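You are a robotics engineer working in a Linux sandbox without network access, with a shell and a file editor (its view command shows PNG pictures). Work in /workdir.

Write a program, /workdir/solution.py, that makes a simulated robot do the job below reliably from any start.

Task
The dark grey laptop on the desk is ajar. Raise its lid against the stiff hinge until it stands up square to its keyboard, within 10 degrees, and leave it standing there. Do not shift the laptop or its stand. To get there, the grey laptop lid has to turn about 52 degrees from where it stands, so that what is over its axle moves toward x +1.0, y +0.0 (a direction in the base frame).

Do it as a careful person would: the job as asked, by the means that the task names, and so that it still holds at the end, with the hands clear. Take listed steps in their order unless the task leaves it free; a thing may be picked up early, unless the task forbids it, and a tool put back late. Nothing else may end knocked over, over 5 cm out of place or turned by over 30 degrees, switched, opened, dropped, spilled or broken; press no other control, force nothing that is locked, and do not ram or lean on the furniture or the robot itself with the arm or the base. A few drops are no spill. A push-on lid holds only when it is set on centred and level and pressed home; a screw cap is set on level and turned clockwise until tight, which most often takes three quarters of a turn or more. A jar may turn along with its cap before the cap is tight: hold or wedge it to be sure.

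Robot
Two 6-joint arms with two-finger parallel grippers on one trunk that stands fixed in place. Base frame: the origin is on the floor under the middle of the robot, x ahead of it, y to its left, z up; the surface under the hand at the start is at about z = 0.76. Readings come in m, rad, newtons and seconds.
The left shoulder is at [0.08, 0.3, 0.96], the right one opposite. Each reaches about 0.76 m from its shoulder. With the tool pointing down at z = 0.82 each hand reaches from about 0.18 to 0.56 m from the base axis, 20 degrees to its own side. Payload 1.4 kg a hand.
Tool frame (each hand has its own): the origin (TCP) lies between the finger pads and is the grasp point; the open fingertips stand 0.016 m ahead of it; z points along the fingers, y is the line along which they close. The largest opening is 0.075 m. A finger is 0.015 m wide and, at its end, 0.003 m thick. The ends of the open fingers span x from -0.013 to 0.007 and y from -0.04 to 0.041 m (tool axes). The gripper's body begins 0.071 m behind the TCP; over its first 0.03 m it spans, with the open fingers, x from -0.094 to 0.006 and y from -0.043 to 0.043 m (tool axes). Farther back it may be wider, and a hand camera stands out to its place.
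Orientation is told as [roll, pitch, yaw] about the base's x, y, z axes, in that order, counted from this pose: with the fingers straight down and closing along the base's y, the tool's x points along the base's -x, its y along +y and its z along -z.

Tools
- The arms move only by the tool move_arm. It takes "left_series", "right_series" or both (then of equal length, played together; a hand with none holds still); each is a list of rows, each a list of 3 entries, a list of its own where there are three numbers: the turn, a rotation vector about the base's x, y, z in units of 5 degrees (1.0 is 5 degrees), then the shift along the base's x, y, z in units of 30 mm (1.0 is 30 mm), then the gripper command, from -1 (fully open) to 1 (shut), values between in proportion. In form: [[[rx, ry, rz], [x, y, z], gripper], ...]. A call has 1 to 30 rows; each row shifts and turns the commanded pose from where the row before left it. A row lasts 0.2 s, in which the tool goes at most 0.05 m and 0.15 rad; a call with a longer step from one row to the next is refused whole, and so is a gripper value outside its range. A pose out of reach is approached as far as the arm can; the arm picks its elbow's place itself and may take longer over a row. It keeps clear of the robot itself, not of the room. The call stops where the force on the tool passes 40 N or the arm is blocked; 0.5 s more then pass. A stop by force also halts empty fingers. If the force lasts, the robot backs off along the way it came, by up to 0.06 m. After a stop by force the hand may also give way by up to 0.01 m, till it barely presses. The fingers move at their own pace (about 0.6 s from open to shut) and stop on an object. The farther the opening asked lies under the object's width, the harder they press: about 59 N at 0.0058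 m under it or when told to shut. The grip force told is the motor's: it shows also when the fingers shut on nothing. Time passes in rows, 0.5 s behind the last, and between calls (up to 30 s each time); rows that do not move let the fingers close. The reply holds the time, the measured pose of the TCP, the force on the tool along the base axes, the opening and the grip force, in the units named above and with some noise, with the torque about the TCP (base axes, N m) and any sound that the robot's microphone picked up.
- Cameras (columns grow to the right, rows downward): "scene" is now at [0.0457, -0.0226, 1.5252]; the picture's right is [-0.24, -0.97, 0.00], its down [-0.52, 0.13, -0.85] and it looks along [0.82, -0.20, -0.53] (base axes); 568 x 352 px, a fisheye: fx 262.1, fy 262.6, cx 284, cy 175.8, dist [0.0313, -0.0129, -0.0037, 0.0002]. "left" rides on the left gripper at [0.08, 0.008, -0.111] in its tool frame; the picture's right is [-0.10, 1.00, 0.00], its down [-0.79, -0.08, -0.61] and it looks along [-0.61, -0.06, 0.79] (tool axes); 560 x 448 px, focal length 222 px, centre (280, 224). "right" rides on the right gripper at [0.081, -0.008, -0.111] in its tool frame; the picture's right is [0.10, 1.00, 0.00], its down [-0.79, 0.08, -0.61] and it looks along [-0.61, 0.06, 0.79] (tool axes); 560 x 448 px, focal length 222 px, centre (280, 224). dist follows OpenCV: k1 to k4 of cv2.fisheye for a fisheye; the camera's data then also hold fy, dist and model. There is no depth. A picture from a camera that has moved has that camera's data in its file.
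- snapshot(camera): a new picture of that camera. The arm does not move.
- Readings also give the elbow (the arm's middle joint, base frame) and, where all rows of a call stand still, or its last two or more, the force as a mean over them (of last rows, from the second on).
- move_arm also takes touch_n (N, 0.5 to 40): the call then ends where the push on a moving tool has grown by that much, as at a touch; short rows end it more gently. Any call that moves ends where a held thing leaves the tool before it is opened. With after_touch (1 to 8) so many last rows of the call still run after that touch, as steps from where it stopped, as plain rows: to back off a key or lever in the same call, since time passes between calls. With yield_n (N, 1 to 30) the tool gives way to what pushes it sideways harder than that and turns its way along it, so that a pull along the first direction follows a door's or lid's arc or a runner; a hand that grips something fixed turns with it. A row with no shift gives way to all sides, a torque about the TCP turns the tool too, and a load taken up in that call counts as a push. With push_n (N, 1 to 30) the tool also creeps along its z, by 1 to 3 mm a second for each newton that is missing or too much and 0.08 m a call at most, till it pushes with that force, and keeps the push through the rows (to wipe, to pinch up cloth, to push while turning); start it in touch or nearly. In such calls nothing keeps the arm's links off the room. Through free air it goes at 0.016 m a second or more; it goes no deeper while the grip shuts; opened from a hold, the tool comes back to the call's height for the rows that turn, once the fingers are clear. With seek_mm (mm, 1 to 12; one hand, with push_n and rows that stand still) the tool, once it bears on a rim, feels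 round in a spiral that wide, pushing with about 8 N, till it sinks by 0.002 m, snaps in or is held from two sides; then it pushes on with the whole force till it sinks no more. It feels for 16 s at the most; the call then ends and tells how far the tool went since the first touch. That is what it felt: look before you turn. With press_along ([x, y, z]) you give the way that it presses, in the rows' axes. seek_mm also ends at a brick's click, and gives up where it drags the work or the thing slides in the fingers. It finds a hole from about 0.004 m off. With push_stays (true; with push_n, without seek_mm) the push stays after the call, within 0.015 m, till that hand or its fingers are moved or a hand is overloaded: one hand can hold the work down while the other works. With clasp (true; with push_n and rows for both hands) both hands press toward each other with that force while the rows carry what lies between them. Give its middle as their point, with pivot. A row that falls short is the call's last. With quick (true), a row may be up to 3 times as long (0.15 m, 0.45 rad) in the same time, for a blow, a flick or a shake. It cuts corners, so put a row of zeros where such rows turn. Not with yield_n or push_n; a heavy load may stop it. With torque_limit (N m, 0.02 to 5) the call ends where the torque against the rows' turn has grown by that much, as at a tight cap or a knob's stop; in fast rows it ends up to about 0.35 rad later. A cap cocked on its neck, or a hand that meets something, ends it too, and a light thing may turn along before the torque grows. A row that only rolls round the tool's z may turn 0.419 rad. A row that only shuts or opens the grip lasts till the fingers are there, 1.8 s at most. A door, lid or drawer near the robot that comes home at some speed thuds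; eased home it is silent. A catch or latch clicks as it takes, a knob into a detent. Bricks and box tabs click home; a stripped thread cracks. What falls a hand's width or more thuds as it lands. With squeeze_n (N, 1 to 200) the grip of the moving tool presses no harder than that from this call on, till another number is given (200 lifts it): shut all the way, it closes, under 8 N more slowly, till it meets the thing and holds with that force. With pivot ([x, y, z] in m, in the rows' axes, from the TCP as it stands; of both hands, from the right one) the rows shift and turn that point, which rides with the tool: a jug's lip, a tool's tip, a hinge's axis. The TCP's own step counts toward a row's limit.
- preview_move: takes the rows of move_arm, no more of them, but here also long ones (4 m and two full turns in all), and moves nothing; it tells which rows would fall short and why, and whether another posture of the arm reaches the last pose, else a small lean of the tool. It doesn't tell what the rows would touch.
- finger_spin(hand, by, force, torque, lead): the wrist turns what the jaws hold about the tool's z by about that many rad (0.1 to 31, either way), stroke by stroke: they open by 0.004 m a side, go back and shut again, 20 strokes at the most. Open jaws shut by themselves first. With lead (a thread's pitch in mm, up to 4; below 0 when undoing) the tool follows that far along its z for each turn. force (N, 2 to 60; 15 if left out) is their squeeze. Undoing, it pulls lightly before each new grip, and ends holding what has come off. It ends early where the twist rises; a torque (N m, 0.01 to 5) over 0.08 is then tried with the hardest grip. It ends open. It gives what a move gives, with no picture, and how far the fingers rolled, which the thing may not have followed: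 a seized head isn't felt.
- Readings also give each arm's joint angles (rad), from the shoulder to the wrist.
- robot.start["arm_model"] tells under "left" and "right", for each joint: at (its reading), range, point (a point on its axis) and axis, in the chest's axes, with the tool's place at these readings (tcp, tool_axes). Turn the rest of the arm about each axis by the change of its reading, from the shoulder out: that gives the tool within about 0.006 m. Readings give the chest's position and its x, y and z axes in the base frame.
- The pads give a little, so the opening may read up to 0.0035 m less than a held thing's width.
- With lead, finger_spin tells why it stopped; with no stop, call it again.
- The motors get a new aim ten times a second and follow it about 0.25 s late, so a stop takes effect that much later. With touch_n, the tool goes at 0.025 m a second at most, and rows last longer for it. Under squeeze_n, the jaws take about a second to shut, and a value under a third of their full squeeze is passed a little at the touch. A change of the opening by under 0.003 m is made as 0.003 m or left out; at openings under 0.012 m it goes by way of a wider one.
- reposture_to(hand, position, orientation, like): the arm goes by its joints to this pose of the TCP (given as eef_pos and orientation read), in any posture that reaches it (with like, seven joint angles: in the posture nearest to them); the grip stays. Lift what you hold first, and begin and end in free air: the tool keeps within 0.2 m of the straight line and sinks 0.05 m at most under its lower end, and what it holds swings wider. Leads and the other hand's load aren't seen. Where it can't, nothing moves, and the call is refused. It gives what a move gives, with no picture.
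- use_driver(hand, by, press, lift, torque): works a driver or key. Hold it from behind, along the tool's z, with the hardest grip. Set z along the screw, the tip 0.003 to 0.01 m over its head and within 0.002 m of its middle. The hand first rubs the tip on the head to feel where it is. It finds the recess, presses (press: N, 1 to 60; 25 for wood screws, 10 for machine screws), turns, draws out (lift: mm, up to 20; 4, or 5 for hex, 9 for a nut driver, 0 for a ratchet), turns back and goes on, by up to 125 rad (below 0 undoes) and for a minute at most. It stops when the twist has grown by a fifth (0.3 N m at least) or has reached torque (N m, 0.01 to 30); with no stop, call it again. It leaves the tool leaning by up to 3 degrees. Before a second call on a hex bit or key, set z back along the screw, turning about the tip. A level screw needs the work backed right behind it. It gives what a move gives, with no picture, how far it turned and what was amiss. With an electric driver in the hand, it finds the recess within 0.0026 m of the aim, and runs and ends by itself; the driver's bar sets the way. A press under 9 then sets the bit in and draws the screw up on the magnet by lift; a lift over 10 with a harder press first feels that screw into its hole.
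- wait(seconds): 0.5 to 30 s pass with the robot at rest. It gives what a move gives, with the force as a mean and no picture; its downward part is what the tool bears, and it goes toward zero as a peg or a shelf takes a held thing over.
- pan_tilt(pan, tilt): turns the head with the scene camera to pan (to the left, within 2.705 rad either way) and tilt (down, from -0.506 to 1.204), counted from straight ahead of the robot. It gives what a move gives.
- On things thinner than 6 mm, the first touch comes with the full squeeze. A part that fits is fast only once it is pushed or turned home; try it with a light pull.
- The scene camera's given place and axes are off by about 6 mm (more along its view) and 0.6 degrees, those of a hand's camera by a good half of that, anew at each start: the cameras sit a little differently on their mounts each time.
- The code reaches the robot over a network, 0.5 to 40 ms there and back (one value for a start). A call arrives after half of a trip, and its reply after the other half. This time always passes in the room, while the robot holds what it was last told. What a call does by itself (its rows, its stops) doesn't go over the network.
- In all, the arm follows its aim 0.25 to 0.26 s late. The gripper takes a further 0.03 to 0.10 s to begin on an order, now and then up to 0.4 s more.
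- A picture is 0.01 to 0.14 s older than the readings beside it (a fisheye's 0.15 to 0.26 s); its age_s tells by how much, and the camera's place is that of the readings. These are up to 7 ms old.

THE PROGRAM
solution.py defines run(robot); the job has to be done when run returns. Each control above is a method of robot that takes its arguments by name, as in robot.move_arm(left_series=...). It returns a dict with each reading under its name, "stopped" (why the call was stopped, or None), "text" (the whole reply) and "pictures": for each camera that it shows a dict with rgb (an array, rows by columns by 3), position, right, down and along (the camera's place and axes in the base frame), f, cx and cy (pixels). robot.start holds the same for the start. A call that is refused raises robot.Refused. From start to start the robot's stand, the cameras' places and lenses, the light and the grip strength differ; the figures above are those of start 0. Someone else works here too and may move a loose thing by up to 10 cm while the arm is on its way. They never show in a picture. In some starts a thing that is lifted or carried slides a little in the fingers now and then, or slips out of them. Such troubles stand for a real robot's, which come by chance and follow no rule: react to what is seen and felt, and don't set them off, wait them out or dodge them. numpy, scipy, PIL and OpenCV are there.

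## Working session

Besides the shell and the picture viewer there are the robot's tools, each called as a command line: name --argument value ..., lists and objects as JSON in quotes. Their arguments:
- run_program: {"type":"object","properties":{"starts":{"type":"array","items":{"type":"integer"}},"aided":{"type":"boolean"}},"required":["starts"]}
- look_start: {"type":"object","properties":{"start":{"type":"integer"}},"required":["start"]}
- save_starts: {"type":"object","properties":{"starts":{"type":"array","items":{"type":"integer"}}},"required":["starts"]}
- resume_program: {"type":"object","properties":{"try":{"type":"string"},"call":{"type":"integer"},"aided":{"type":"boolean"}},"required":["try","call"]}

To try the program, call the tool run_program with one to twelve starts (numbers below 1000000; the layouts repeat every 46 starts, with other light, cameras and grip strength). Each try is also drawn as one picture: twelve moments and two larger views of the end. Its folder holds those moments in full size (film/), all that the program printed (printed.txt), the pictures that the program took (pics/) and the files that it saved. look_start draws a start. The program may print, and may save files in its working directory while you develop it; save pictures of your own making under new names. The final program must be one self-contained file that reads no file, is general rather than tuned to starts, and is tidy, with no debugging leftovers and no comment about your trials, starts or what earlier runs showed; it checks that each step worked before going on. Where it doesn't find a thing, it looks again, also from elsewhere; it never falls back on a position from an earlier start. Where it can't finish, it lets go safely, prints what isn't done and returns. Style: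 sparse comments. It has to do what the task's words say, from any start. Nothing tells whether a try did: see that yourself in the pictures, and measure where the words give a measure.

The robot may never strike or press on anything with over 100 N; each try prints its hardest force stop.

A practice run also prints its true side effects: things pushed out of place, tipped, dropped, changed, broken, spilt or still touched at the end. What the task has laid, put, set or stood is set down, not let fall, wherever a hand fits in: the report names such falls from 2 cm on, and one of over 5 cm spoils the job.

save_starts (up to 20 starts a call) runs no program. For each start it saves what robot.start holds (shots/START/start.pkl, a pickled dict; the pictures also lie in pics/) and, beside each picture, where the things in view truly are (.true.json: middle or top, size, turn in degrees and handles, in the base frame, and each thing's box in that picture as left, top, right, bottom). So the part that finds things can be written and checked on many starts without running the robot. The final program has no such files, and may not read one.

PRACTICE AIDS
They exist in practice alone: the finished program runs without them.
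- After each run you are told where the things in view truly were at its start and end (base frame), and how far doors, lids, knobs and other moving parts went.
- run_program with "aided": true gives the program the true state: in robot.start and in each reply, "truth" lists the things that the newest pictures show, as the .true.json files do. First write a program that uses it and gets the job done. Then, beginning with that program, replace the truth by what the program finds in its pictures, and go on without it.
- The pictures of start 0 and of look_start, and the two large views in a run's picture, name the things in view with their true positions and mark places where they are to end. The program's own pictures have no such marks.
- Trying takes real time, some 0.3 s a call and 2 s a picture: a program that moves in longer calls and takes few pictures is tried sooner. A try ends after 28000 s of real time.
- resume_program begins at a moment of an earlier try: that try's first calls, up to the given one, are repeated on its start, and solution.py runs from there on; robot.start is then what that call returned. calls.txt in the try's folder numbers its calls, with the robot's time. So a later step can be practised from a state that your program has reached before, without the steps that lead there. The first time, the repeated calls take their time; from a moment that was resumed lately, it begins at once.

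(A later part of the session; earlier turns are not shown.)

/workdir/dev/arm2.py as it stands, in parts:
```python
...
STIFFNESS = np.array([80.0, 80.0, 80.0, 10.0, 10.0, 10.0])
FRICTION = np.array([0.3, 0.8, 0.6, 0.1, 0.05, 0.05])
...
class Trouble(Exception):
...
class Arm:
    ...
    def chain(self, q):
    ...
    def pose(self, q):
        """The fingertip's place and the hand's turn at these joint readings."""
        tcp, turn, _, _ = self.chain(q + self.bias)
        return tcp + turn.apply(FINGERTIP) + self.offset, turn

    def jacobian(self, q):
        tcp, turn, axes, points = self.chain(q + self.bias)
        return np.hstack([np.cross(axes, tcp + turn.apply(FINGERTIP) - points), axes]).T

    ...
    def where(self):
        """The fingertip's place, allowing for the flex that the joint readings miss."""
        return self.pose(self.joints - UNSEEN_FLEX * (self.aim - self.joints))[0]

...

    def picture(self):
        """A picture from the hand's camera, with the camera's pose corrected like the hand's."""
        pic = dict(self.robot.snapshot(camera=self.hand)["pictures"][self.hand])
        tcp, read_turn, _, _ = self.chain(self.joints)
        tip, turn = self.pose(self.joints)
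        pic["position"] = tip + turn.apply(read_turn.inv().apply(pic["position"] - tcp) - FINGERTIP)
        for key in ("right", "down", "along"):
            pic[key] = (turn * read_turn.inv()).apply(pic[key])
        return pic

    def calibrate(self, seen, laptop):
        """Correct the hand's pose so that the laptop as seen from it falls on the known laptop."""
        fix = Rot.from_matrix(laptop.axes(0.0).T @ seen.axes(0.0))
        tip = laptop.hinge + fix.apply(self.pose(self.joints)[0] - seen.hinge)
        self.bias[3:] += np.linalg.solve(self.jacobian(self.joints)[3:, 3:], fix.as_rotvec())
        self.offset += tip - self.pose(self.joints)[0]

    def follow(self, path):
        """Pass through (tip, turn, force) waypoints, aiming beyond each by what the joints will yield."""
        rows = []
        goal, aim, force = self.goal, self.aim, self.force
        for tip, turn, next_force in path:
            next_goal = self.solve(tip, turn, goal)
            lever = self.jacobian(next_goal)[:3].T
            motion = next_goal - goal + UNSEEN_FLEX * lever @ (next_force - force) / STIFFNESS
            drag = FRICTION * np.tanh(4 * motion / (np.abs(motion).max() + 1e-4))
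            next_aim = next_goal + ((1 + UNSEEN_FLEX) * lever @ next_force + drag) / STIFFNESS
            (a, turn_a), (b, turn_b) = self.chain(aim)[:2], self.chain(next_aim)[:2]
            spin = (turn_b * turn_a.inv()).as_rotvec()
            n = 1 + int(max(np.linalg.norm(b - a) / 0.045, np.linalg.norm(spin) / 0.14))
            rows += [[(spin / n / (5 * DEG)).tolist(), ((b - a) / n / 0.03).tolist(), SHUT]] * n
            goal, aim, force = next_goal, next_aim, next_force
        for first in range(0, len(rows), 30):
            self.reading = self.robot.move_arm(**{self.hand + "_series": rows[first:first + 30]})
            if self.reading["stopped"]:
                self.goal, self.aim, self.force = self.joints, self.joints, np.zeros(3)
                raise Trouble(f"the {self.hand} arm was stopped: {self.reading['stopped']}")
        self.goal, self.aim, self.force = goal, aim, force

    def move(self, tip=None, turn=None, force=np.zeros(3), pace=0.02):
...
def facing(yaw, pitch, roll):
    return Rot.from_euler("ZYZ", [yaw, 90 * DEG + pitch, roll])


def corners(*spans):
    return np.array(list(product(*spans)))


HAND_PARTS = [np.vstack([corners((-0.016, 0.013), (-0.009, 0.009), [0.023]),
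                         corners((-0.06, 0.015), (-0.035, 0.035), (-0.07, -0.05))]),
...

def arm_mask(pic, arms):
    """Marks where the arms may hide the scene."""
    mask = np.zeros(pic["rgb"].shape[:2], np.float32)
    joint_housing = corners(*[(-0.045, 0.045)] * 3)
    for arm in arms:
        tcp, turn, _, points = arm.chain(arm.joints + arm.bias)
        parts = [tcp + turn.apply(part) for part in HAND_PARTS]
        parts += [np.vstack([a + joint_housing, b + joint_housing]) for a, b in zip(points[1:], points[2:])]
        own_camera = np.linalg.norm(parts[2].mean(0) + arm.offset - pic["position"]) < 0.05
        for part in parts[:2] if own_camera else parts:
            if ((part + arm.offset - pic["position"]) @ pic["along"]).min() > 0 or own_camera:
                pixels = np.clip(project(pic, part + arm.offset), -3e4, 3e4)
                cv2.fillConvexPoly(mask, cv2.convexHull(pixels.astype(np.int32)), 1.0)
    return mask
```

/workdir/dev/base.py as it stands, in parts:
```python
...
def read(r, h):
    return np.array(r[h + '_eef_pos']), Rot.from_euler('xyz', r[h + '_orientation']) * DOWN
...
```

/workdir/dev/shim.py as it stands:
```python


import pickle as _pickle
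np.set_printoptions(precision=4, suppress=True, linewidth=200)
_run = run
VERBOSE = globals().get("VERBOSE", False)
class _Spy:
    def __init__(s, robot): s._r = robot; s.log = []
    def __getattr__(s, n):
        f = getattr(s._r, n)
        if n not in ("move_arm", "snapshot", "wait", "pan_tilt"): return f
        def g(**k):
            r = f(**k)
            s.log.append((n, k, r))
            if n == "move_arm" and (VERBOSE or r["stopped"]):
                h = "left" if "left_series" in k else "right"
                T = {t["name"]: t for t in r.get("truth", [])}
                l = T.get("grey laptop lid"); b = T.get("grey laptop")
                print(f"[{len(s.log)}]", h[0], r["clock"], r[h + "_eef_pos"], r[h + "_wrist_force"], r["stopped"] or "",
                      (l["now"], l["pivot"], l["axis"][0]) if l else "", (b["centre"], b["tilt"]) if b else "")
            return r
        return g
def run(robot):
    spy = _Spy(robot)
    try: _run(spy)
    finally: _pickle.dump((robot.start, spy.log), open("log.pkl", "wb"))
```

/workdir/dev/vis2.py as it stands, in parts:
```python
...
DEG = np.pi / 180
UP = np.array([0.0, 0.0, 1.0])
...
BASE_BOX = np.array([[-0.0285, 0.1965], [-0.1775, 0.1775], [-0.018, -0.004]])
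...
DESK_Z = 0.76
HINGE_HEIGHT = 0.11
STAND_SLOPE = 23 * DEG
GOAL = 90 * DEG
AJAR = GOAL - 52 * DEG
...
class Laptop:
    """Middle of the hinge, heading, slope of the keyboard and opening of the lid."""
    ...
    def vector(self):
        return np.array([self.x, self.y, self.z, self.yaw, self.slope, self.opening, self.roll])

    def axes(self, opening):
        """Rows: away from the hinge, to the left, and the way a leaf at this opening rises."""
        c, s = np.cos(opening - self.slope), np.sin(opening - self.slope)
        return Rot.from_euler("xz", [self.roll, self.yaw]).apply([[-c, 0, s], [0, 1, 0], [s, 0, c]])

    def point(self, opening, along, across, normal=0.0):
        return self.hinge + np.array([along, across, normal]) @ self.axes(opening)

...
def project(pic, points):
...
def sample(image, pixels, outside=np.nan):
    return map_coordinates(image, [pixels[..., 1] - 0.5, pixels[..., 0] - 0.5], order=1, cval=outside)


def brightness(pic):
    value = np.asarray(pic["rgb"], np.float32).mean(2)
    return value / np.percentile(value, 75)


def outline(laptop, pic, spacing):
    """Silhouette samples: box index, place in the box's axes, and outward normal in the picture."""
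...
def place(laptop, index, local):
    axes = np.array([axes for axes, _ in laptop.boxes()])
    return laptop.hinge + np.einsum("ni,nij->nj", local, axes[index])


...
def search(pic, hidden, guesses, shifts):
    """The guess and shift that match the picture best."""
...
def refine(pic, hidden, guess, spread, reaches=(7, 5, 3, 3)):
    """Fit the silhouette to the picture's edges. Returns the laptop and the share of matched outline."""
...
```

run_program --starts '[0,4,5,6]' --aided true

```text
start 0: the program ran to its end; ended at 32 s after 25 calls; force stops 0; side effects: none; picture: runs/018_start0/film.png
truly, at the start (base frame, m): grey laptop lid middle [0.718, 0.044, 0.898], turned to 38.0 degrees (shut 0.0, open 100.0); mouse pad middle [0.578, -0.278, 0.762], turned -98.0 degrees; computer mouse middle [0.615, -0.317, 0.781], turned -100.0 degrees; fineliner pen middle [0.666, 0.414, 0.844], turned 179.0 degrees; fineliner pen middle [0.685, 0.386, 0.85], turned -109.0 degrees; fineliner pen middle [0.671, 0.432, 0.847], turned 143.0 degrees; fineliner pen middle [0.686, 0.443, 0.85], turned 107.0 degrees; pen cup middle [0.695, 0.414, 0.807], turned -90.0 degrees; fineliner pen middle [0.719, 0.396, 0.85], turned -37.0 degrees; fineliner pen middle [0.704, 0.441, 0.841], turned 71.0 degrees; fineliner pen middle [0.725, 0.414, 0.847], turned -1.0 degrees; fineliner pen middle [0.719, 0.431, 0.844], turned 35.0 degrees; notepad middle [0.782, 0.29, 0.763], turned -96.0 degrees; grey laptop middle [0.738, 0.043, 0.827], turned -92.0 degrees; laptop stand middle [0.728, 0.044, 0.809], turned -92.0 degrees; grey laptop power key middle [0.792, -0.111, 0.86], slid to -0.0 (shut 0.0, open 0.002)
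truly, at the end (base frame, m): grey laptop lid middle [0.718, 0.044, 0.898], turned to 38.0 degrees (shut 0.0, open 100.0); mouse pad middle [0.578, -0.278, 0.762], turned -98.0 degrees; fineliner pen middle [0.671, 0.398, 0.841], turned -145.0 degrees; fineliner pen middle [0.685, 0.386, 0.85], turned -109.0 degrees; fineliner pen middle [0.666, 0.414, 0.844], turned 179.0 degrees; fineliner pen middle [0.671, 0.432, 0.847], turned 143.0 degrees; fineliner pen middle [0.703, 0.387, 0.841], turned -73.0 degrees; computer mouse middle [0.615, -0.317, 0.781], turned -100.0 degrees; pen cup middle [0.695, 0.414, 0.807], turned -90.0 degrees; fineliner pen middle [0.725, 0.414, 0.847], turned -1.0 degrees; fineliner pen middle [0.719, 0.431, 0.844], turned 35.0 degrees; grey laptop middle [0.738, 0.043, 0.827], turned -92.0 degrees; notepad middle [0.782, 0.29, 0.763], turned -96.0 degrees; laptop stand middle [0.728, 0.044, 0.809], turned -92.0 degrees; round speaker middle [0.805, 0.485, 0.78], turned -90.0 degrees
truly, parts that move: grey laptop lid turns from 0 (shut) to 100 (open) degrees: 38 at the start, 38 to 38 on the way, 38 at the end; grey laptop power key slides from 0 (shut) to 2 (open) mm: -0 at the start, -0 to -0 on the way, -0 at the end

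start 4: the program ran to its end; ended at 32 s after 25 calls; force stops 0; side effects: none; picture: runs/018_start4/film.png
truly, at the start (base frame, m): grey laptop lid middle [0.718, -0.056, 0.898], turned to 38.0 degrees (shut 0.0, open 100.0); mouse pad middle [0.578, -0.378, 0.762], turned -98.0 degrees; fineliner pen middle [0.666, 0.314, 0.844], turned 179.0 degrees; fineliner pen middle [0.671, 0.298, 0.841], turned -145.0 degrees; fineliner pen middle [0.671, 0.332, 0.847], turned 143.0 degrees; fineliner pen middle [0.685, 0.286, 0.85], turned -109.0 degrees; fineliner pen middle [0.703, 0.287, 0.841], turned -73.0 degrees; pen cup middle [0.695, 0.314, 0.807], turned -90.0 degrees; fineliner pen middle [0.704, 0.341, 0.841], turned 71.0 degrees; fineliner pen middle [0.719, 0.296, 0.85], turned -37.0 degrees; fineliner pen middle [0.719, 0.331, 0.844], turned 35.0 degrees; fineliner pen middle [0.725, 0.314, 0.847], turned -1.0 degrees; headset middle [0.731, 0.53, 0.781], turned -80.0 degrees; grey laptop power key middle [0.792, -0.211, 0.86], slid to -0.0 (shut 0.0, open 0.002); notepad middle [0.782, 0.19, 0.763], turned -96.0 degrees; grey laptop middle [0.738, -0.057, 0.827], turned -92.0 degrees
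truly, at the end (base frame, m): grey laptop lid middle [0.718, -0.056, 0.898], turned to 38.0 degrees (shut 0.0, open 100.0); mouse pad middle [0.578, -0.378, 0.762], turned -98.0 degrees; fineliner pen middle [0.671, 0.298, 0.841], turned -145.0 degrees; fineliner pen middle [0.685, 0.286, 0.85], turned -109.0 degrees; fineliner pen middle [0.666, 0.314, 0.844], turned 179.0 degrees; computer mouse middle [0.615, -0.417, 0.781], turned -100.0 degrees; fineliner pen middle [0.671, 0.332, 0.847], turned 143.0 degrees; pen cup middle [0.695, 0.314, 0.807], turned -90.0 degrees; fineliner pen middle [0.725, 0.314, 0.847], turned -1.0 degrees; fineliner pen middle [0.704, 0.341, 0.841], turned 71.0 degrees; fineliner pen middle [0.719, 0.331, 0.844], turned 35.0 degrees; grey laptop middle [0.738, -0.057, 0.827], turned -92.0 degrees; notepad middle [0.782, 0.19, 0.763], turned -96.0 degrees; laptop stand middle [0.728, -0.056, 0.809], turned -92.0 degrees; round speaker middle [0.805, 0.385, 0.78], turned -90.0 degrees; network cable middle [0.839, -0.409, 0.771]
truly, parts that move: grey laptop lid turns from 0 (shut) to 100 (open) degrees: 38 at the start, 38 to 38 on the way, 38 at the end; grey laptop power key slides from 0 (shut) to 2 (open) mm: -0 at the start, -0 to -0 on the way, -0 at the end

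start 5: the program ran to its end; ended at 32 s after 25 calls; force stops 0; side effects: none; picture: runs/018_start5/film.png
truly, at the start (base frame, m): grey laptop lid middle [0.718, -0.006, 0.898], turned to 38.0 degrees (shut 0.0, open 100.0); mouse pad middle [0.578, -0.328, 0.762], turned -98.0 degrees; computer mouse middle [0.615, -0.367, 0.781], turned -100.0 degrees; fineliner pen middle [0.666, 0.364, 0.844], turned 179.0 degrees; fineliner pen middle [0.671, 0.348, 0.841], turned -145.0 degrees; fineliner pen middle [0.671, 0.382, 0.847], turned 143.0 degrees; fineliner pen middle [0.685, 0.336, 0.85], turned -109.0 degrees; fineliner pen middle [0.686, 0.393, 0.85], turned 107.0 degrees; fineliner pen middle [0.703, 0.337, 0.841], turned -73.0 degrees; pen cup middle [0.695, 0.364, 0.807], turned -90.0 degrees; fineliner pen middle [0.719, 0.346, 0.85], turned -37.0 degrees; fineliner pen middle [0.719, 0.381, 0.844], turned 35.0 degrees; fineliner pen middle [0.725, 0.364, 0.847], turned -1.0 degrees; notepad middle [0.782, 0.24, 0.763], turned -96.0 degrees; headset middle [0.731, 0.58, 0.781], turned -80.0 degrees; round speaker middle [0.805, 0.435, 0.78], turned -90.0 degrees
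truly, at the end (base frame, m): grey laptop lid middle [0.718, -0.006, 0.898], turned to 38.0 degrees (shut 0.0, open 100.0); mouse pad middle [0.578, -0.328, 0.762], turned -98.0 degrees; fineliner pen middle [0.671, 0.348, 0.841], turned -145.0 degrees; fineliner pen middle [0.685, 0.336, 0.85], turned -109.0 degrees; fineliner pen middle [0.666, 0.364, 0.844], turned 179.0 degrees; computer mouse middle [0.615, -0.367, 0.781], turned -100.0 degrees; fineliner pen middle [0.671, 0.382, 0.847], turned 143.0 degrees; fineliner pen middle [0.703, 0.337, 0.841], turned -73.0 degrees; pen cup middle [0.695, 0.364, 0.807], turned -90.0 degrees; fineliner pen middle [0.725, 0.364, 0.847], turned -1.0 degrees; fineliner pen middle [0.719, 0.381, 0.844], turned 35.0 degrees; grey laptop middle [0.738, -0.007, 0.827], turned -92.0 degrees; laptop stand middle [0.728, -0.006, 0.809], turned -92.0 degrees; notepad middle [0.782, 0.24, 0.763], turned -96.0 degrees; network cable middle [0.839, -0.359, 0.771]; round speaker middle [0.805, 0.435, 0.78], turned -90.0 degrees
truly, parts that move: grey laptop lid turns from 0 (shut) to 100 (open) degrees: 38 at the start, 38 to 38 on the way, 38 at the end; grey laptop power key slides from 0 (shut) to 2 (open) mm: -0 at the start, -0 to -0 on the way, -0 at the end

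start 6: the program ran to its end; ended at 33 s after 25 calls; force stops 0; side effects: none; picture: runs/018_start6/film.png
truly, at the start (base frame, m): grey laptop lid middle [0.718, 0.044, 0.898], turned to 38.0 degrees (shut 0.0, open 100.0); mouse pad middle [0.578, -0.278, 0.762], turned -98.0 degrees; computer mouse middle [0.615, -0.317, 0.781], turned -100.0 degrees; fineliner pen middle [0.671, 0.398, 0.841], turned -145.0 degrees; fineliner pen middle [0.685, 0.386, 0.85], turned -109.0 degrees; fineliner pen middle [0.703, 0.387, 0.841], turned -73.0 degrees; fineliner pen middle [0.686, 0.443, 0.85], turned 107.0 degrees; pen cup middle [0.695, 0.414, 0.807], turned -90.0 degrees; fineliner pen middle [0.725, 0.414, 0.847], turned -1.0 degrees; notepad middle [0.782, 0.29, 0.763], turned -96.0 degrees; grey laptop middle [0.738, 0.043, 0.827], turned -92.0 degrees; laptop stand middle [0.728, 0.044, 0.809], turned -92.0 degrees; laptop charging plug middle [0.831, 0.188, 0.882], turned -92.0 degrees
truly, at the end (base frame, m): grey laptop lid middle [0.718, 0.044, 0.898], turned to 38.0 degrees (shut 0.0, open 100.0); mouse pad middle [0.578, -0.278, 0.762], turned -98.0 degrees; computer mouse middle [0.615, -0.317, 0.781], turned -100.0 degrees; fineliner pen middle [0.671, 0.398, 0.841], turned -145.0 degrees; fineliner pen middle [0.685, 0.386, 0.85], turned -109.0 degrees; fineliner pen middle [0.666, 0.414, 0.844], turned 179.0 degrees; fineliner pen middle [0.671, 0.432, 0.847], turned 143.0 degrees; fineliner pen middle [0.703, 0.387, 0.841], turned -73.0 degrees; pen cup middle [0.695, 0.414, 0.807], turned -90.0 degrees; fineliner pen middle [0.725, 0.414, 0.847], turned -1.0 degrees; fineliner pen middle [0.719, 0.431, 0.844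], turned 35.0 degrees; grey laptop middle [0.738, 0.043, 0.827], turned -92.0 degrees; laptop stand middle [0.728, 0.044, 0.809], turned -92.0 degrees; notepad middle [0.782, 0.29, 0.763], turned -96.0 degrees; network cable middle [0.839, -0.309, 0.771]
truly, parts that move: grey laptop lid turns from 0 (shut) to 100 (open) degrees: 38 at the start, 38 to 38 on the way, 38 at the end; grey laptop power key slides from 0 (shut) to 2 (open) mm: -0 at the start, -0 to -0 on the way, -0 at the end
```

```bash
cd /workdir && cat > dev/cal.py <<'EOF'


def swing(pic, hidden, laptop, pivot):
    """The turn of the laptop about a pivot that matches the picture best."""
    index, local, normals = outline(laptop, pic, 0.01)
    turns = Rot.from_rotvec(corners(*[np.arange(-12, 12.1, 1.2) * DEG] * 3))
    points = pivot + np.einsum("kij,nj->kni", turns.as_matrix(), place(laptop, index, local) - pivot)
    pixels = project(pic, points)
    light = np.clip(cv2.GaussianBlur(brightness(pic), (0, 0), 1.5) / 0.5, 0.4, 1)
    light[hidden > 0] = np.nan
    step = sample(light, pixels + 4 * normals) - sample(light, pixels - 4 * normals)
    turn = turns[int(np.nansum(step, 1).argmax())]
    roll, pitch, yaw = (turn * Rot.from_euler("ZXY", [laptop.yaw, laptop.roll, -laptop.slope])).as_euler("ZXY")[[1, 2, 0]]
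    return Laptop(*pivot + turn.apply(laptop.hinge - pivot), yaw, -pitch, laptop.opening, roll)


def sight(arm, arms, laptop, first):
    pic = arm.picture()
    hidden = arm_mask(pic, arms)
    guess = swing(pic, hidden, laptop, arm.chain(arm.joints)[3][4]) if first else laptop
    d, a = (0.02, 3 * DEG) if first else (0.006, 1 * DEG)
    seen, match = refine(pic, hidden, guess, np.array([d, d, d, a, a, 0.4 * DEG, a]), (14, 10, 6, 4, 3, 3))
    return pic, hidden, guess, seen, match
EOF
cat > dev/tcal.py <<'EOF'
import sys,pickle,types,glob,numpy as np
exec(open('/workdir/dev/vis2.py').read()+open('/workdir/dev/arm2.py').read()+open('/workdir/dev/cal.py').read())
np.set_printoptions(precision=1,suppress=True,linewidth=200)
ims=[]
for d in sys.argv[1:]:
    S,L=pickle.load(open(d+'/log.pkl','rb')); R=types.SimpleNamespace(start=S)
    A={h:Arm(R,h) for h in('left','right')}; cnt={'left':0,'right':0}
    T=[t for t in L[2][2]['truth'] if t['name']=='grey laptop lid'][0]; true=Laptop(*T['pivot'],-1.8*DEG,23*DEG,37.7*DEG)
    out={'left':[],'right':[]}
    for n,k,r in L:
        if n=='move_arm':
            for a in A.values(): a.reading=r
        if n=='snapshot' and k['camera']!='scene':
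            h=k['camera']; a=A[h]; R.snapshot=lambda camera:r
            first=cnt[h]%2==0; cnt[h]+=1
            if first: a.bias[:]=0; a.offset[:]=0
            pic,hid,g,f,m=sight(a,A.values(),true,first); before=a.pose(a.joints)[0]; a.calibrate(f,true)
            out[h].append('%s %s %s%.2f'%(a.bias[3:]/DEG,(a.offset*1e3).round().astype(int),'' if first else 'd%s '%((a.pose(a.joints)[0]-before)*1e3).round().astype(int),m))
            im=np.ascontiguousarray(pic['rgb'][:,:,::-1]).copy(); im=(255*(im/255)**.7).astype(np.uint8); im[hid>0,1]=np.minimum(im[hid>0,1].astype(int)+40,255)
            for M,c in((g,(0,0,255)),(f,(0,255,0))):
                ix,l,n=outline(M,pic,.008)
                for p in project(pic,place(M,ix,l)): cv2.circle(im,tuple(np.clip(p,-999,999).astype(int).tolist()),1,c,-1)
            ims.append(np.rot90(im,1 if pic['right'][2]>0 else -1)[130:430])
    for h in out: print(d[-7:],h[0],' | '.join(out[h]))
cv2.imwrite('/tmp/m.png',np.vstack([np.hstack(ims[i:i+4]) for i in range(0,16,4)]))
EOF
time python dev/tcal.py runs/018*
```

```text
_start0 l [ 1.5  2.8 -2.6] [ 0 -4 -7] 0.63 | [ 1.4  3.1 -2.4] [ 2 -6 -7] d[ 2 -1  0] 0.86 | [ 1.5  3.5 -2.3] [-2 -8 -6] 0.82 | [ 1.2  3.5 -2.3] [  0 -12  -8] d[ 2 -4 -1] 0.83
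_start0 r [-0.4  1.2 -1.5] [-8 -1  0] 0.90 | [-0.7  1.1 -1.5] [-7  2 -1] d[1 3 0] 0.94 | [-0.6  0.7 -1.7] [-7 -3  1] 0.78 | [-0.7  0.7 -1.5] [-7 -3  0] d[0 0 0] 0.94
_start4 l [-1.2  1.8  1.3] [-10   0  -4] 0.71 | [-1.3  1.9  1.5] [-9  0 -4] d[1 0 0] 0.86 | [-1.5  1.9  1.6] [-11   0  -5] 0.88 | [-1.4  2.1  1.6] [-10  -4  -6] d[ 2 -4 -1] 0.92
_start4 r [ 1.2 -1.  -3.5] [-3 -8 -2] 0.83 | [ 0.7 -0.9 -3.4] [-1 -6 -4] d[3 1 0] 0.94 | [ 1.2 -0.8 -3.8] [-2 -3 -4] 0.79 | [ 1.1 -1.  -3.8] [ 0 -5 -4] d[ 1 -1  0] 0.94
_start5 l [-1.5  0.8 -3.5] [-7  2 -2] 0.66 | [-1.5  0.8 -3.3] [-6  2 -2] d[0 0 1] 0.79 | [-4.8  1.2 -3.4] [-24 -21 -23] 0.69 | [-4.7  1.  -3.2] [-15 -21 -17] d[8 0 6] 0.85
_start5 r [-0.   0.7 -5. ] [-9  6  0] 0.80 | [-0.2  0.5 -5.1] [-8  6 -2] d[ 2  1 -2] 0.88 | [ 0.   0.3 -5. ] [-8  6  0] 0.67 | [-0.1  0.5 -4.9] [-8  7 -1] d[0 1 0] 0.90
_start6 l [-4.2 -1.6  0.1] [ 22 -11   9] 0.60 | [-4.2 -1.6  0.1] [ 22 -11   9] d[0 0 0] 0.00 | [-8.7 -1.4  0.5] [-46 -42 -16] 0.55 | [-8.7 -0.4  0.9] [-44 -50 -11] d[ 4 -5  5] 0.70
_start6 r [ 1.9 -0.6 -2.4] [-8 -5 -4] 0.85 | [ 1.8 -0.6 -2.4] [-6 -3 -5] d[ 2  2 -1] 0.94 | [ 2.2 -1.  -2.8] [ 5  0 -5] 0.54 | [ 2.3 -0.8 -2.5] [-3  2 -6] d[-8  1 -1] 0.96
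real	0m6.787s
user	0m6.425s
sys	0m0.440s
```

View /tmp/m.png

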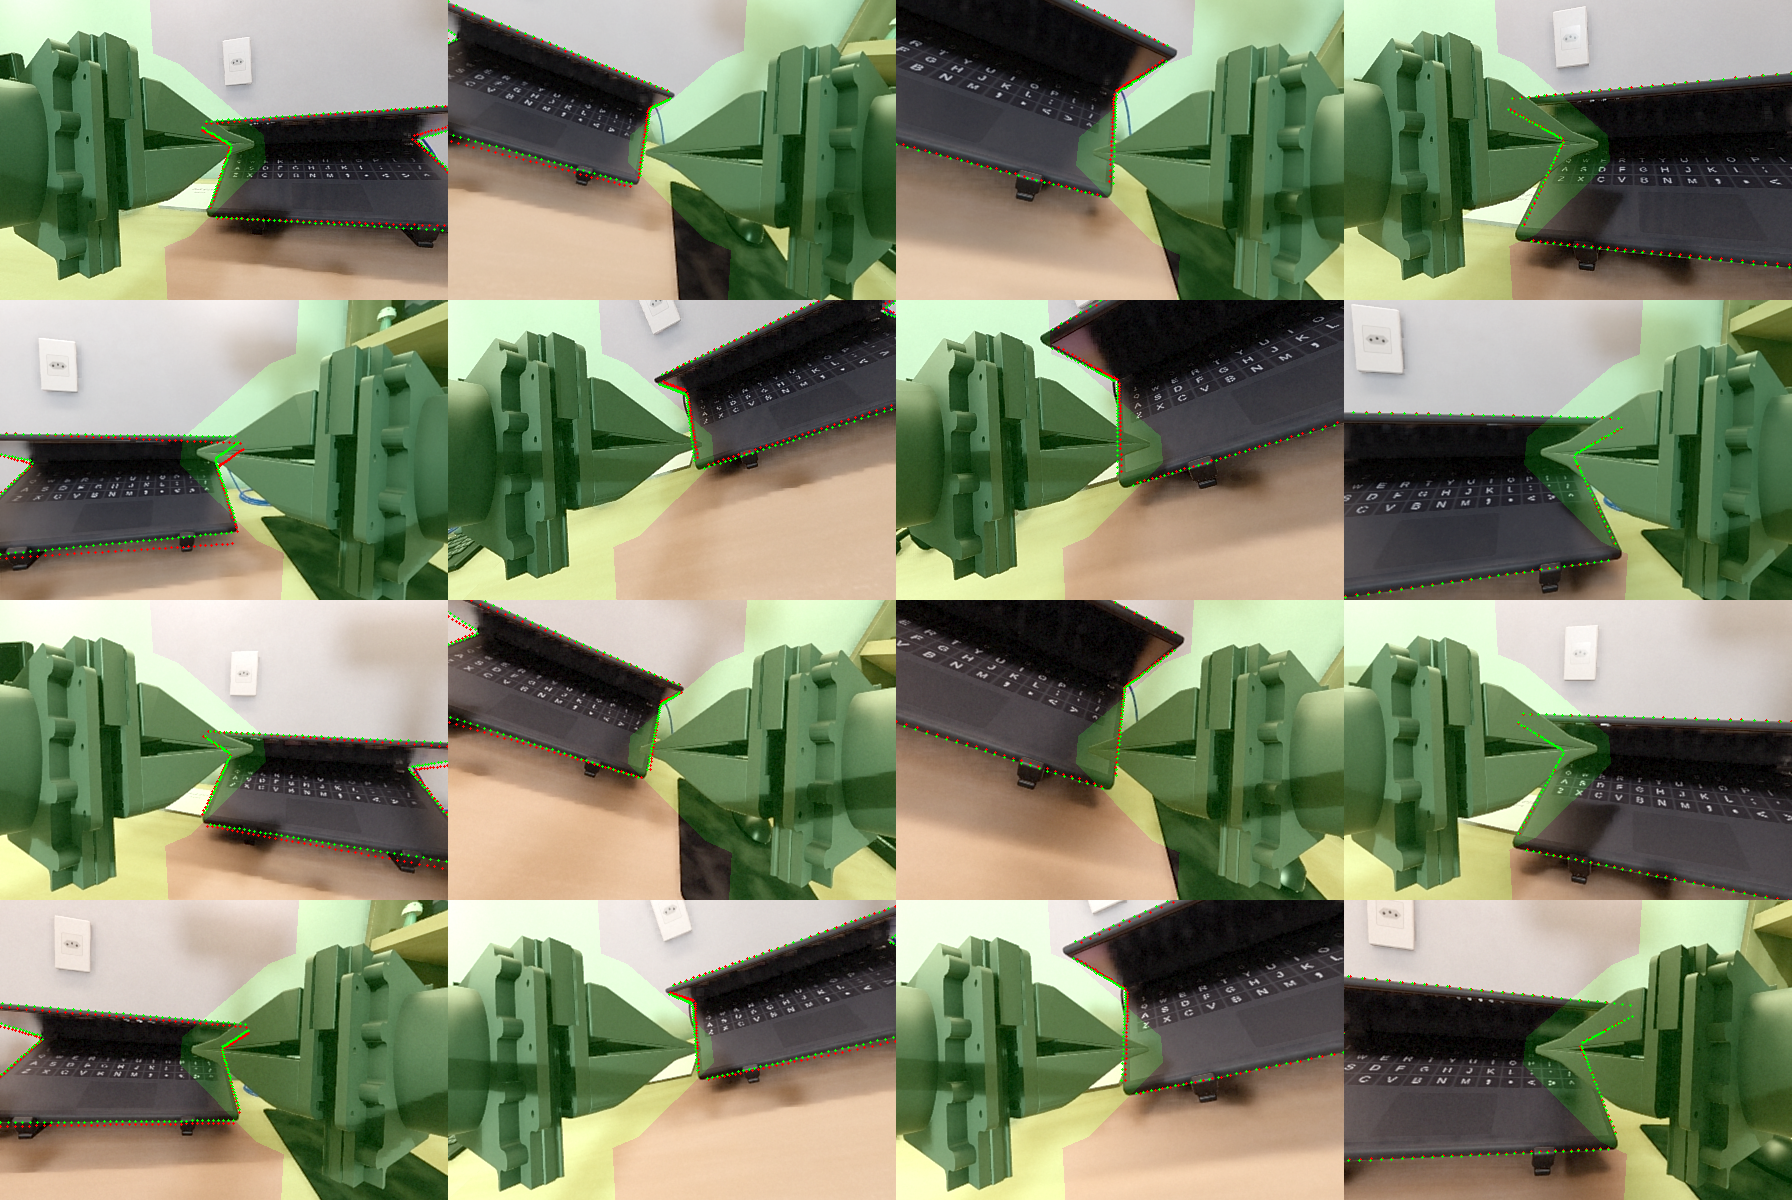

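```bash
cd /workdir && python - <<'EOF'
s=open('dev/arm2.py').read()
a=s.index('HAND_PARTS = '); b=s.index('def arm_mask')
s=s[:a]+'''HAND_PARTS = [np.vstack([corners((-0.012, 0.009), (-0.007, 0.007), [0.019]),
                         corners((-0.055, 0.016), (-0.031, 0.031), (-0.07, -0.055))]),
              corners((-0.094, 0.0), (-0.056, 0.056), (-0.16, -0.066)),
              corners((0.0, 0.11), (-0.03, 0.03), (-0.17, -0.1))]


'''+s[b:]
s=s.replace('''    def picture(self):''','''    def load(self):
        """The force that the fingertip exerts, judged by how far the joints lag."""
        torque = STIFFNESS * (self.aim - self.joints) - self.drag
        return np.linalg.lstsq((self.jacobian(self.joints)[:3] / FRICTION).T, torque / FRICTION, rcond=None)[0]

    def picture(self):''').replace('self.goal, self.aim, self.force = goal, aim, force','self.goal, self.aim, self.force, self.drag = goal, aim, force, drag')
open('dev/arm2.py','w').write(s)
EOF
python dev/tcal.py runs/018* | cut -c1-200
cat > dev/job.py <<'EOF'


LIP_ACROSS, FRONT_EDGE = 0.097, BASE_BOX[0, 1]
LIFT_RADIUS, LIFT_ACROSS = 0.178, 0.03
HOLD_FORCE, STEADY_FORCE, MAX_FORCE = 16.5, 15.0, 27.0


def locate(robot, arms, known=None):
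    for pan, tilt in ((0.0, 0.72), (0.3, 0.6), (-0.3, 0.6), (0.0, 0.45)):
        robot.pan_tilt(pan=pan, tilt=tilt)
        robot.wait(seconds=0.5)
        pic = robot.snapshot(camera="scene")["pictures"]["scene"]
        hidden = arm_mask(pic, arms)
        if known is None:
            guesses = [Laptop(0.8, 0.0, DESK_Z + HINGE_HEIGHT, yaw * DEG, STAND_SLOPE, AJAR + more * DEG)
                       for yaw in range(-24, 25, 8) for more in (-15, 0, 15)]
            shifts = corners(np.arange(-0.2, 0.2, 0.015), np.arange(-0.45, 0.45, 0.015), [0.0])
        else:
            guesses = [replace(known, yaw=known.yaw + yaw * DEG, opening=opening * DEG)
                       for yaw in (-8, 0, 8) for opening in range(20, 106, 5)]
            shifts = corners(np.arange(-0.12, 0.121, 0.01), np.arange(-0.12, 0.121, 0.01), [0.0])
        spread = np.array([0.03, 0.03, 0.008, 8 * DEG, 1 * DEG, 15 * DEG, 0.7 * DEG])
        laptop, match = refine(pic, hidden, search(pic, hidden, guesses, shifts), spread)
        print("scene", laptop.hinge, laptop.vector()[3:] / DEG, round(match, 2))
        if match > 0.5:
            return laptop
    raise Trouble("the laptop was not found")


def look(arm, arms, laptop, first):
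    _, _, _, seen, match = sight(arm, arms, laptop, first)
    before = arm.where()
    arm.calibrate(seen, laptop)
    print("look", arm.hand, (arm.bias[3:] / DEG).round(1), (arm.offset * 1e3).round(), ((arm.where() - before) * 1e3).round(), round(match, 2))


def hold_down(arm, arms, laptop):
    across = arm.side * LIP_ACROSS
    spot = laptop.point(0.0, FRONT_EDGE - 0.016, across, -0.002)
    turn = facing(laptop.yaw - arm.side * 25 * DEG, 29 * DEG, -arm.side * 90 * DEG)
    arm.move(spot + [-0.12, arm.side * 0.07, 0.12], turn)
    arm.move(spot + [-0.06, arm.side * 0.07, 0.04])
    look(arm, arms, laptop, False)
    arm.move(spot + [-0.02, 0, 0.025], turn)
    arm.move(spot + 0.012 * UP, pace=0.01)
    arm.move(spot, force=-3 * UP, pace=0.003)
    local = lambda: (laptop.axes(0.0) @ (arm.where() - laptop.hinge) * 1e3).round(1)
    print("touch", local())
    arm.move(spot, force=-9 * UP)
    for along in np.arange(FRONT_EDGE - 0.013, FRONT_EDGE + 0.012, 0.0025):
        spot = laptop.point(0.0, along, across, -0.002)
        arm.move(spot, force=-9 * UP)
        print("  %.0f" % (along * 1e3), local(), arm.load().round(1), arm.reading[arm.hand + "_wrist_force"][0])
        if -arm.load()[0] > 5.0:
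            break
    arm.move(spot, force=-HOLD_FORCE * UP)
    print("press", local(), arm.load().round(1))


def raise_lid(arm, arms, laptop):
    across = -arm.side * LIFT_ACROSS
    holder = [a for a in arms if a is not arm][0]

    def pose(opening):
        pitch = np.interp(opening, [AJAR, GOAL], [4 * DEG, -8 * DEG])
        return (laptop.point(opening, LIFT_RADIUS, across),
                facing(laptop.yaw - arm.side * 25 * DEG, pitch, -arm.side * 100 * DEG))

    def polar():
        along, _, up = laptop.axes(0.0) @ (arm.where() - laptop.hinge)
        return np.hypot(along, up), np.arctan2(up, along)

    spot, turn = pose(laptop.opening)
    normal = laptop.axes(laptop.opening)[2]
    arm.move(spot - 0.025 * normal + [-0.06, arm.side * 0.12, 0], turn)
    look(arm, arms, laptop, False)
    arm.move(spot - 0.025 * normal + [-0.04, 0, 0], turn)
    arm.move(spot - 0.025 * normal, pace=0.01)
    arm.move(spot - 0.005 * normal, force=3 * normal, pace=0.004)
    push = 4.0
    radius, angle = polar()
    print("touch %.0f %.1f" % (radius * 1e3, angle / DEG))
    for _ in range(90):
        target = min(angle + 3 * DEG, 88 * DEG)
        along, _, normal = laptop.axes(target)
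        way = normal - np.clip(0.05 + 15 * (radius - LIFT_RADIUS), -0.2, 0.3) * along
        steady = min(push, STEADY_FORCE / way[2])
        arm.follow([(*pose(target), force * way) for force in [push] * 2 + [push, steady] * int(steady < push)])
        radius, angle = polar()
        holder.reading = arm.reading
        T = {t["name"]: t for t in arm.reading.get("truth", [])}.get("grey laptop lid")
        print("%.1f r%.0f a%.1f" % (push, radius * 1e3, angle / DEG), *([T["now"], T["pivot"][0]] if T else []), "h%.0f" % (laptop.axes(0.0)[0] @ (holder.where() - laptop.hinge) * 1e3), end="; ")
        if abs(radius - LIFT_RADIUS) > 0.025:
            raise Trouble("the finger slipped on the lid")
        if angle > 87 * DEG:
            return
        push += np.clip(0.25 * (target - angle) / DEG, -2.0, 0.75)
        if push > MAX_FORCE:
            break
    raise Trouble("the lid does not yield")


def run(robot):
    arms = left, right = Arm(robot, "left"), Arm(robot, "right")
    laptop = locate(robot, arms)
    lifter, holder = (left, right) if laptop.y > 0 else (right, left)
    view = lambda arm: (laptop.hinge + [-0.31, arm.side * 0.16, 0.08], facing(laptop.yaw - arm.side * 20 * DEG, 35 * DEG, 0))
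    for arm in arms:
        arm.move(arm.where() + 0.06 * UP)
        arm.move(*view(arm))
    for arm in arms:
        look(arm, arms, laptop, True)
    try:
        hold_down(holder, arms, laptop)
        raise_lid(lifter, arms, laptop)
    except Trouble as e:
        print("TROUBLE", e)
    robot.snapshot(camera=lifter.hand); robot.snapshot(camera=holder.hand)
    lifter.move()
    lifter.move(lifter.where() + [-0.03, 0, -0.015], pace=0.01)
    lifter.move(np.array([0.5, lifter.side * 0.28, 1.0]))
    holder.move()
    holder.move(holder.where() + 0.03 * UP)
    holder.move(holder.where() + [-0.12, 0, 0.05])
    holder.move(np.array([0.5, holder.side * 0.28, 0.95]))
    locate(robot, arms, laptop)
EOF
cat > dev/b.sh <<'EOF'
cat dev/vis2.py dev/arm2.py dev/cal.py dev/job.py dev/shim.py > solution.py
EOF
sh dev/b.sh; grep -n "refine(" dev/tvis.py
```

```text
_start0 l [ 1.5  3.  -2.6] [ 1 -5 -7] 0.65 | [ 1.4  3.2 -2.4] [ 2 -7 -7] d[ 1 -1  1] 0.86 | [ 1.5  3.4 -2.4] [-1 -7 -6] 0.82 | [ 1.3  3.4 -2.3] [  1 -11  -7] d[ 2 -4  0] 0.82
_start0 r [-0.4  1.2 -1.5] [-8 -1  0] 0.91 | [-0.7  1.2 -1.5] [-7  2 -1] d[1 3 0] 0.94 | [-0.6  0.7 -1.7] [-8 -3  1] 0.80 | [-0.7  0.9 -1.6] [-7  1  0] d[1 3 0] 0.93
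_start4 l [-1.2  1.8  1.3] [-10   1  -3] 0.72 | [-1.3  1.8  1.5] [-9  0 -4] d[1 0 0] 0.89 | [-1.5  1.9  1.6] [-11   0  -5] 0.86 | [-1.4  2.1  1.7] [-10  -4  -6] d[ 2 -4 -1] 0.88
_start4 r [ 1.2 -1.  -3.5] [-3 -8 -2] 0.84 | [ 0.6 -0.9 -3.4] [-1 -6 -4] d[3 1 0] 0.94 | [ 1.2 -0.9 -3.8] [-2 -5 -4] 0.79 | [ 1.1 -1.  -3.8] [ 0 -6 -4] d[ 1 -1  0] 0.94
_start5 l [-1.5  0.7 -3.6] [-7  4 -2] 0.70 | [-1.6  0.8 -3.3] [-7  1 -2] d[ 1 -2  1] 0.81 | [-1.4  1.1 -2.9] [-9  1 -1] 0.84 | [-1.7  1.  -2.9] [-7 -1 -3] d[ 3 -2  0] 0.89
_start5 r [-0.1  0.8 -4.9] [-10   7   0] 0.84 | [-0.3  0.7 -5. ] [-8 10 -3] d[ 2  3 -2] 0.92 | [-0.   0.2 -5. ] [-8  4  0] 0.68 | [-0.1  0.5 -4.9] [-8  9 -1] d[1 4 0] 0.92
_start6 l [-4.2 -1.7  0.2] [ 23 -10   9] 0.59 | [-4.1 -1.8  0.5] [ 20 -12   9] d[-3 -3  0] 0.32 | [-8.8 -1.4  0.5] [-46 -42 -17] 0.56 | [-8.8 -0.4  0.8] [-44 -49 -11] d[ 4 -5  5] 0.69
_start6 r [ 2.  -0.6 -2.4] [-8 -5 -3] 0.85 | [ 1.8 -0.6 -2.5] [-6 -3 -5] d[ 2  2 -1] 0.94 | [ 1.9 -0.9 -3. ] [-5 -3 -7] 0.61 | [ 1.9 -0.7 -2.8] [-5 -2 -8] d[1 1 0] 0.96
20:    L,q=refine(pic,hid,g,np.array([.1,.1,float(sys.argv[1]),.5,float(sys.argv[2])*DEG,30*DEG]))
```

run_program --starts '[3]' --aided true

```text
start 3: the program ran to its end; ended at 79 s after 66 calls; force stops 0; side effects: none; picture: runs/019_start3/film.png
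truly, at the start (base frame, m): grey laptop lid middle [0.718, 0.044, 0.898], turned to 38.0 degrees (shut 0.0, open 100.0); mouse pad middle [0.578, -0.278, 0.762], turned -98.0 degrees; computer mouse middle [0.615, -0.317, 0.781], turned -100.0 degrees; fineliner pen middle [0.671, 0.398, 0.841], turned -145.0 degrees; fineliner pen middle [0.666, 0.414, 0.844], turned 179.0 degrees; fineliner pen middle [0.685, 0.386, 0.85], turned -109.0 degrees; fineliner pen middle [0.671, 0.432, 0.847], turned 143.0 degrees; fineliner pen middle [0.686, 0.443, 0.85], turned 107.0 degrees; fineliner pen middle [0.719, 0.396, 0.85], turned -37.0 degrees; fineliner pen middle [0.704, 0.441, 0.841], turned 71.0 degrees; fineliner pen middle [0.725, 0.414, 0.847], turned -1.0 degrees; fineliner pen middle [0.719, 0.431, 0.844], turned 35.0 degrees; notepad middle [0.782, 0.29, 0.763], turned -96.0 degrees; grey laptop middle [0.738, 0.043, 0.827], turned -92.0 degrees; laptop stand middle [0.728, 0.044, 0.809], turned -92.0 degrees; laptop charging plug middle [0.831, 0.188, 0.882], turned -92.0 degrees
truly, at the end (base frame, m): grey laptop lid middle [0.721, 0.057, 0.895], turned to 35.3 degrees (shut 0.0, open 100.0); mouse pad middle [0.578, -0.278, 0.762], turned -98.0 degrees; computer mouse middle [0.615, -0.317, 0.781], turned -100.0 degrees; fineliner pen middle [0.671, 0.398, 0.841], turned -145.0 degrees; fineliner pen middle [0.685, 0.386, 0.85], turned -109.0 degrees; fineliner pen middle [0.666, 0.414, 0.844], turned 179.0 degrees; fineliner pen middle [0.671, 0.432, 0.847], turned 143.0 degrees; fineliner pen middle [0.703, 0.387, 0.841], turned -73.0 degrees; fineliner pen middle [0.725, 0.414, 0.847], turned -1.0 degrees; fineliner pen middle [0.719, 0.431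, 0.844], turned 35.0 degrees; pen cup middle [0.695, 0.414, 0.807], turned -90.0 degrees; laptop charging plug middle [0.828, 0.205, 0.881], turned -89.0 degrees; grey laptop middle [0.742, 0.056, 0.829], turned -89.0 degrees; notepad middle [0.782, 0.29, 0.763], turned -96.0 degrees; grey laptop power key middle [0.802, -0.095, 0.865], slid to -0.0 (shut 0.0, open 0.002); laptop stand middle [0.726, 0.043, 0.809], turned -92.0 degrees
truly, parts that move: grey laptop lid turns from 0 (shut) to 100 (open) degrees: 38 at the start, 35.3 to 43.9 on the way, 35.3 at the end; grey laptop power key slides from 0 (shut) to 2 (open) mm: -0 at the start, -0 to -0 on the way, -0 at the end
scene [0.8341 0.0441 0.8691] [-1.8914 22.6249 37.6584  0.2315] 0.93
look left [ 2.6  1.  -5.1] [27.  0. -1.] [20.  8. -9.] 0.75
look right [ 1.4 -0.8  2.5] [22. -5. -1.] [16. -3. -6.] 0.78
look right [ 1.4 -0.8  2.3] [23.  0. -2.] [ 1.  5. -2.] 0.98
touch [183.7 -97.2  -1.5]
  184 [186.3 -96.6  -1.1] [  1.9   1.  -10.3] 3.4
  186 [187.4 -95.1  -1. ] [ 0.3 -0.1 -9.2] 3.0
  188 [188.1 -94.9  -0.8] [ 0.2 -0.2 -9.2] 4.1
  191 [190.2 -96.1  -0.9] [ 0.7  0.3 -9.7] 5.6
  194 [191.6 -96.1  -1.5] [-0.4 -0.3 -9. ] 4.1
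  196 [194.8 -96.2  -1.8] [-0.3 -0.3 -9. ] 4.0
  198 [195.8 -97.   -1.7] [-0.1 -0.  -9.1] 4.1
  201 [197.8 -96.9  -1.2] [-0.2 -0.1 -9. ] 4.4
  204 [198.2 -98.   -1.5] [-0.7 -0.2 -8.9] 6.4
  206 [ 197.8 -100.    -1.3] [-1.5 -0.3 -8.6] 4.8
  209 [ 197.7 -102.6   -0.7] [-3.2 -0.7 -7.9] 6.1
press [ 199.4 -103.8   -2.1] [ -2.6  -0.3 -15.8]
look left [ 2.5  0.6 -5.3] [29.  4. -4.] [ 1.  2. -3.] 0.88
touch 180 36.1
4.0 r180 a35.6 37.5 0.81 h200; 4.8 r180 a36.0 37.5 0.81 h200; 5.4 r180 a36.0 37.5 0.81 h200; 6.1 r180 a36.2 37.5 0.81 h200; 6.8 r180 a36.2 37.5 0.81 h200; 7.6 r180 a36.3 37.6 0.81 h200; 8.3 r180 a36.3 37.6 0.81 h200; 9.1 r180 a36.2 37.6 0.81 h200; 9.8 r180 a36.5 37.6 0.81 h200; 10.5 r180 a36.6 37.7 0.81 h200; 11.2 r180 a36.5 37.7 0.81 h200; 11.9 r180 a36.7 37.8 0.81 h200; 12.6 r179 a36.3 37.8 0.81 h200; 13.4 r179 a37.0 37.9 0.81 h200; 13.9 r179 a37.2 38.2 0.81 h200; 14.7 r179 a37.3 38.4 0.81 h200; 15.4 r179 a38.3 39.1 0.811 h200; 15.9 r179 a39.1 39.8 0.811 h200; 16.4 r178 a40.9 41.6 0.812 h200; 16.7 r177 a43.6 43.9 0.812 h200; 16.8 r314 a79.3 35.6 0.815 h201; TROUBLE the finger slipped on the lid
scene [0.8387 0.061  0.8713] [ 1.2755 22.7197 34.7104 -0.149 ] 0.79
```

```bash
cd /workdir && python - <<'EOF'
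import pickle,numpy as np,cv2
S,L=pickle.load(open('runs/019_start3/log.pkl','rb'))
last=None
for i,(n,k,r) in enumerate(L):
    T={t['name']:t for t in r.get('truth',[])}
    if 'grey laptop' in T and 'laptop stand' in T:
        b,s,l=T['grey laptop'],T['laptop stand'],T['grey laptop lid']
        cur=(b['centre'],b['tilt'],b['yaw'],s['centre'],l['pivot'],l['axis'])
        if cur!=last: print(i,r['clock'],cur,l['now'],r.get('right_eef_pos'))
        last=cur
p=[r['pictures']['right'] for n,k,r in L if n=='snapshot' and k['camera']=='right'][-1]
im=np.rot90(p['rgb'][120:300,200:400,::-1],1 if p['right'][2]>0 else -1)
cv2.imwrite('/tmp/m.png',cv2.resize((255*(im/255)**.55).astype(np.uint8),None,fx=4,fy=4,interpolation=cv2.INTER_CUBIC))
EOF
```

```text
0 1.1 ([0.738, 0.043, 0.827], 23, -92.0, [0.728, 0.044, 0.809], [0.811, 0.041, 0.87], [0.03, 1.0, 0.0]) 38.0 [0.3981, -0.2994, 0.8854]
14 20.5 ([0.738, 0.044, 0.827], 23, -92.0, [0.728, 0.044, 0.809], [0.81, 0.041, 0.87], [0.03, 1.0, 0.0]) 38.0 [0.6286, -0.0542, 0.8087]
47 54.1 ([0.738, 0.043, 0.827], 23, -92.0, [0.728, 0.044, 0.809], [0.81, 0.041, 0.87], [0.03, 1.0, 0.0]) 38.2 [0.6091, -0.0609, 0.7937]
49 56.0 ([0.738, 0.043, 0.827], 23, -92.0, [0.728, 0.044, 0.809], [0.811, 0.041, 0.87], [0.03, 1.0, 0.0]) 39.1 [0.6091, -0.0609, 0.7938]
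50 56.9 ([0.739, 0.043, 0.828], 23, -92.0, [0.728, 0.044, 0.809], [0.811, 0.041, 0.871], [0.03, 1.0, 0.0]) 39.8 [0.6091, -0.0609, 0.7938]
51 58.2 ([0.739, 0.043, 0.828], 23, -91.0, [0.728, 0.044, 0.809], [0.812, 0.041, 0.871], [0.02, 1.0, 0.0]) 41.6 [0.609, -0.0609, 0.7938]
52 59.6 ([0.74, 0.042, 0.828], 23, -91.0, [0.728, 0.044, 0.809], [0.812, 0.041, 0.871], [0.02, 1.0, -0.01]) 43.9 [0.609, -0.061, 0.7938]
53 60.9 ([0.742, 0.056, 0.829], 23, -89.0, [0.726, 0.043, 0.809], [0.815, 0.058, 0.872], [-0.01, 1.0, -0.02]) 35.6 [0.6086, -0.0618, 0.7927]
59 70.8 ([0.742, 0.056, 0.829], 23, -89.0, [0.726, 0.043, 0.809], [0.814, 0.058, 0.872], [-0.01, 1.0, -0.02]) 35.3 [0.6149, -0.0619, 0.8054]
60 71.9 ([0.742, 0.056, 0.829], 23, -89.0, [0.726, 0.043, 0.809], [0.814, 0.057, 0.872], [-0.01, 1.0, -0.02]) 35.3 [0.6142, -0.0609, 0.835]
```

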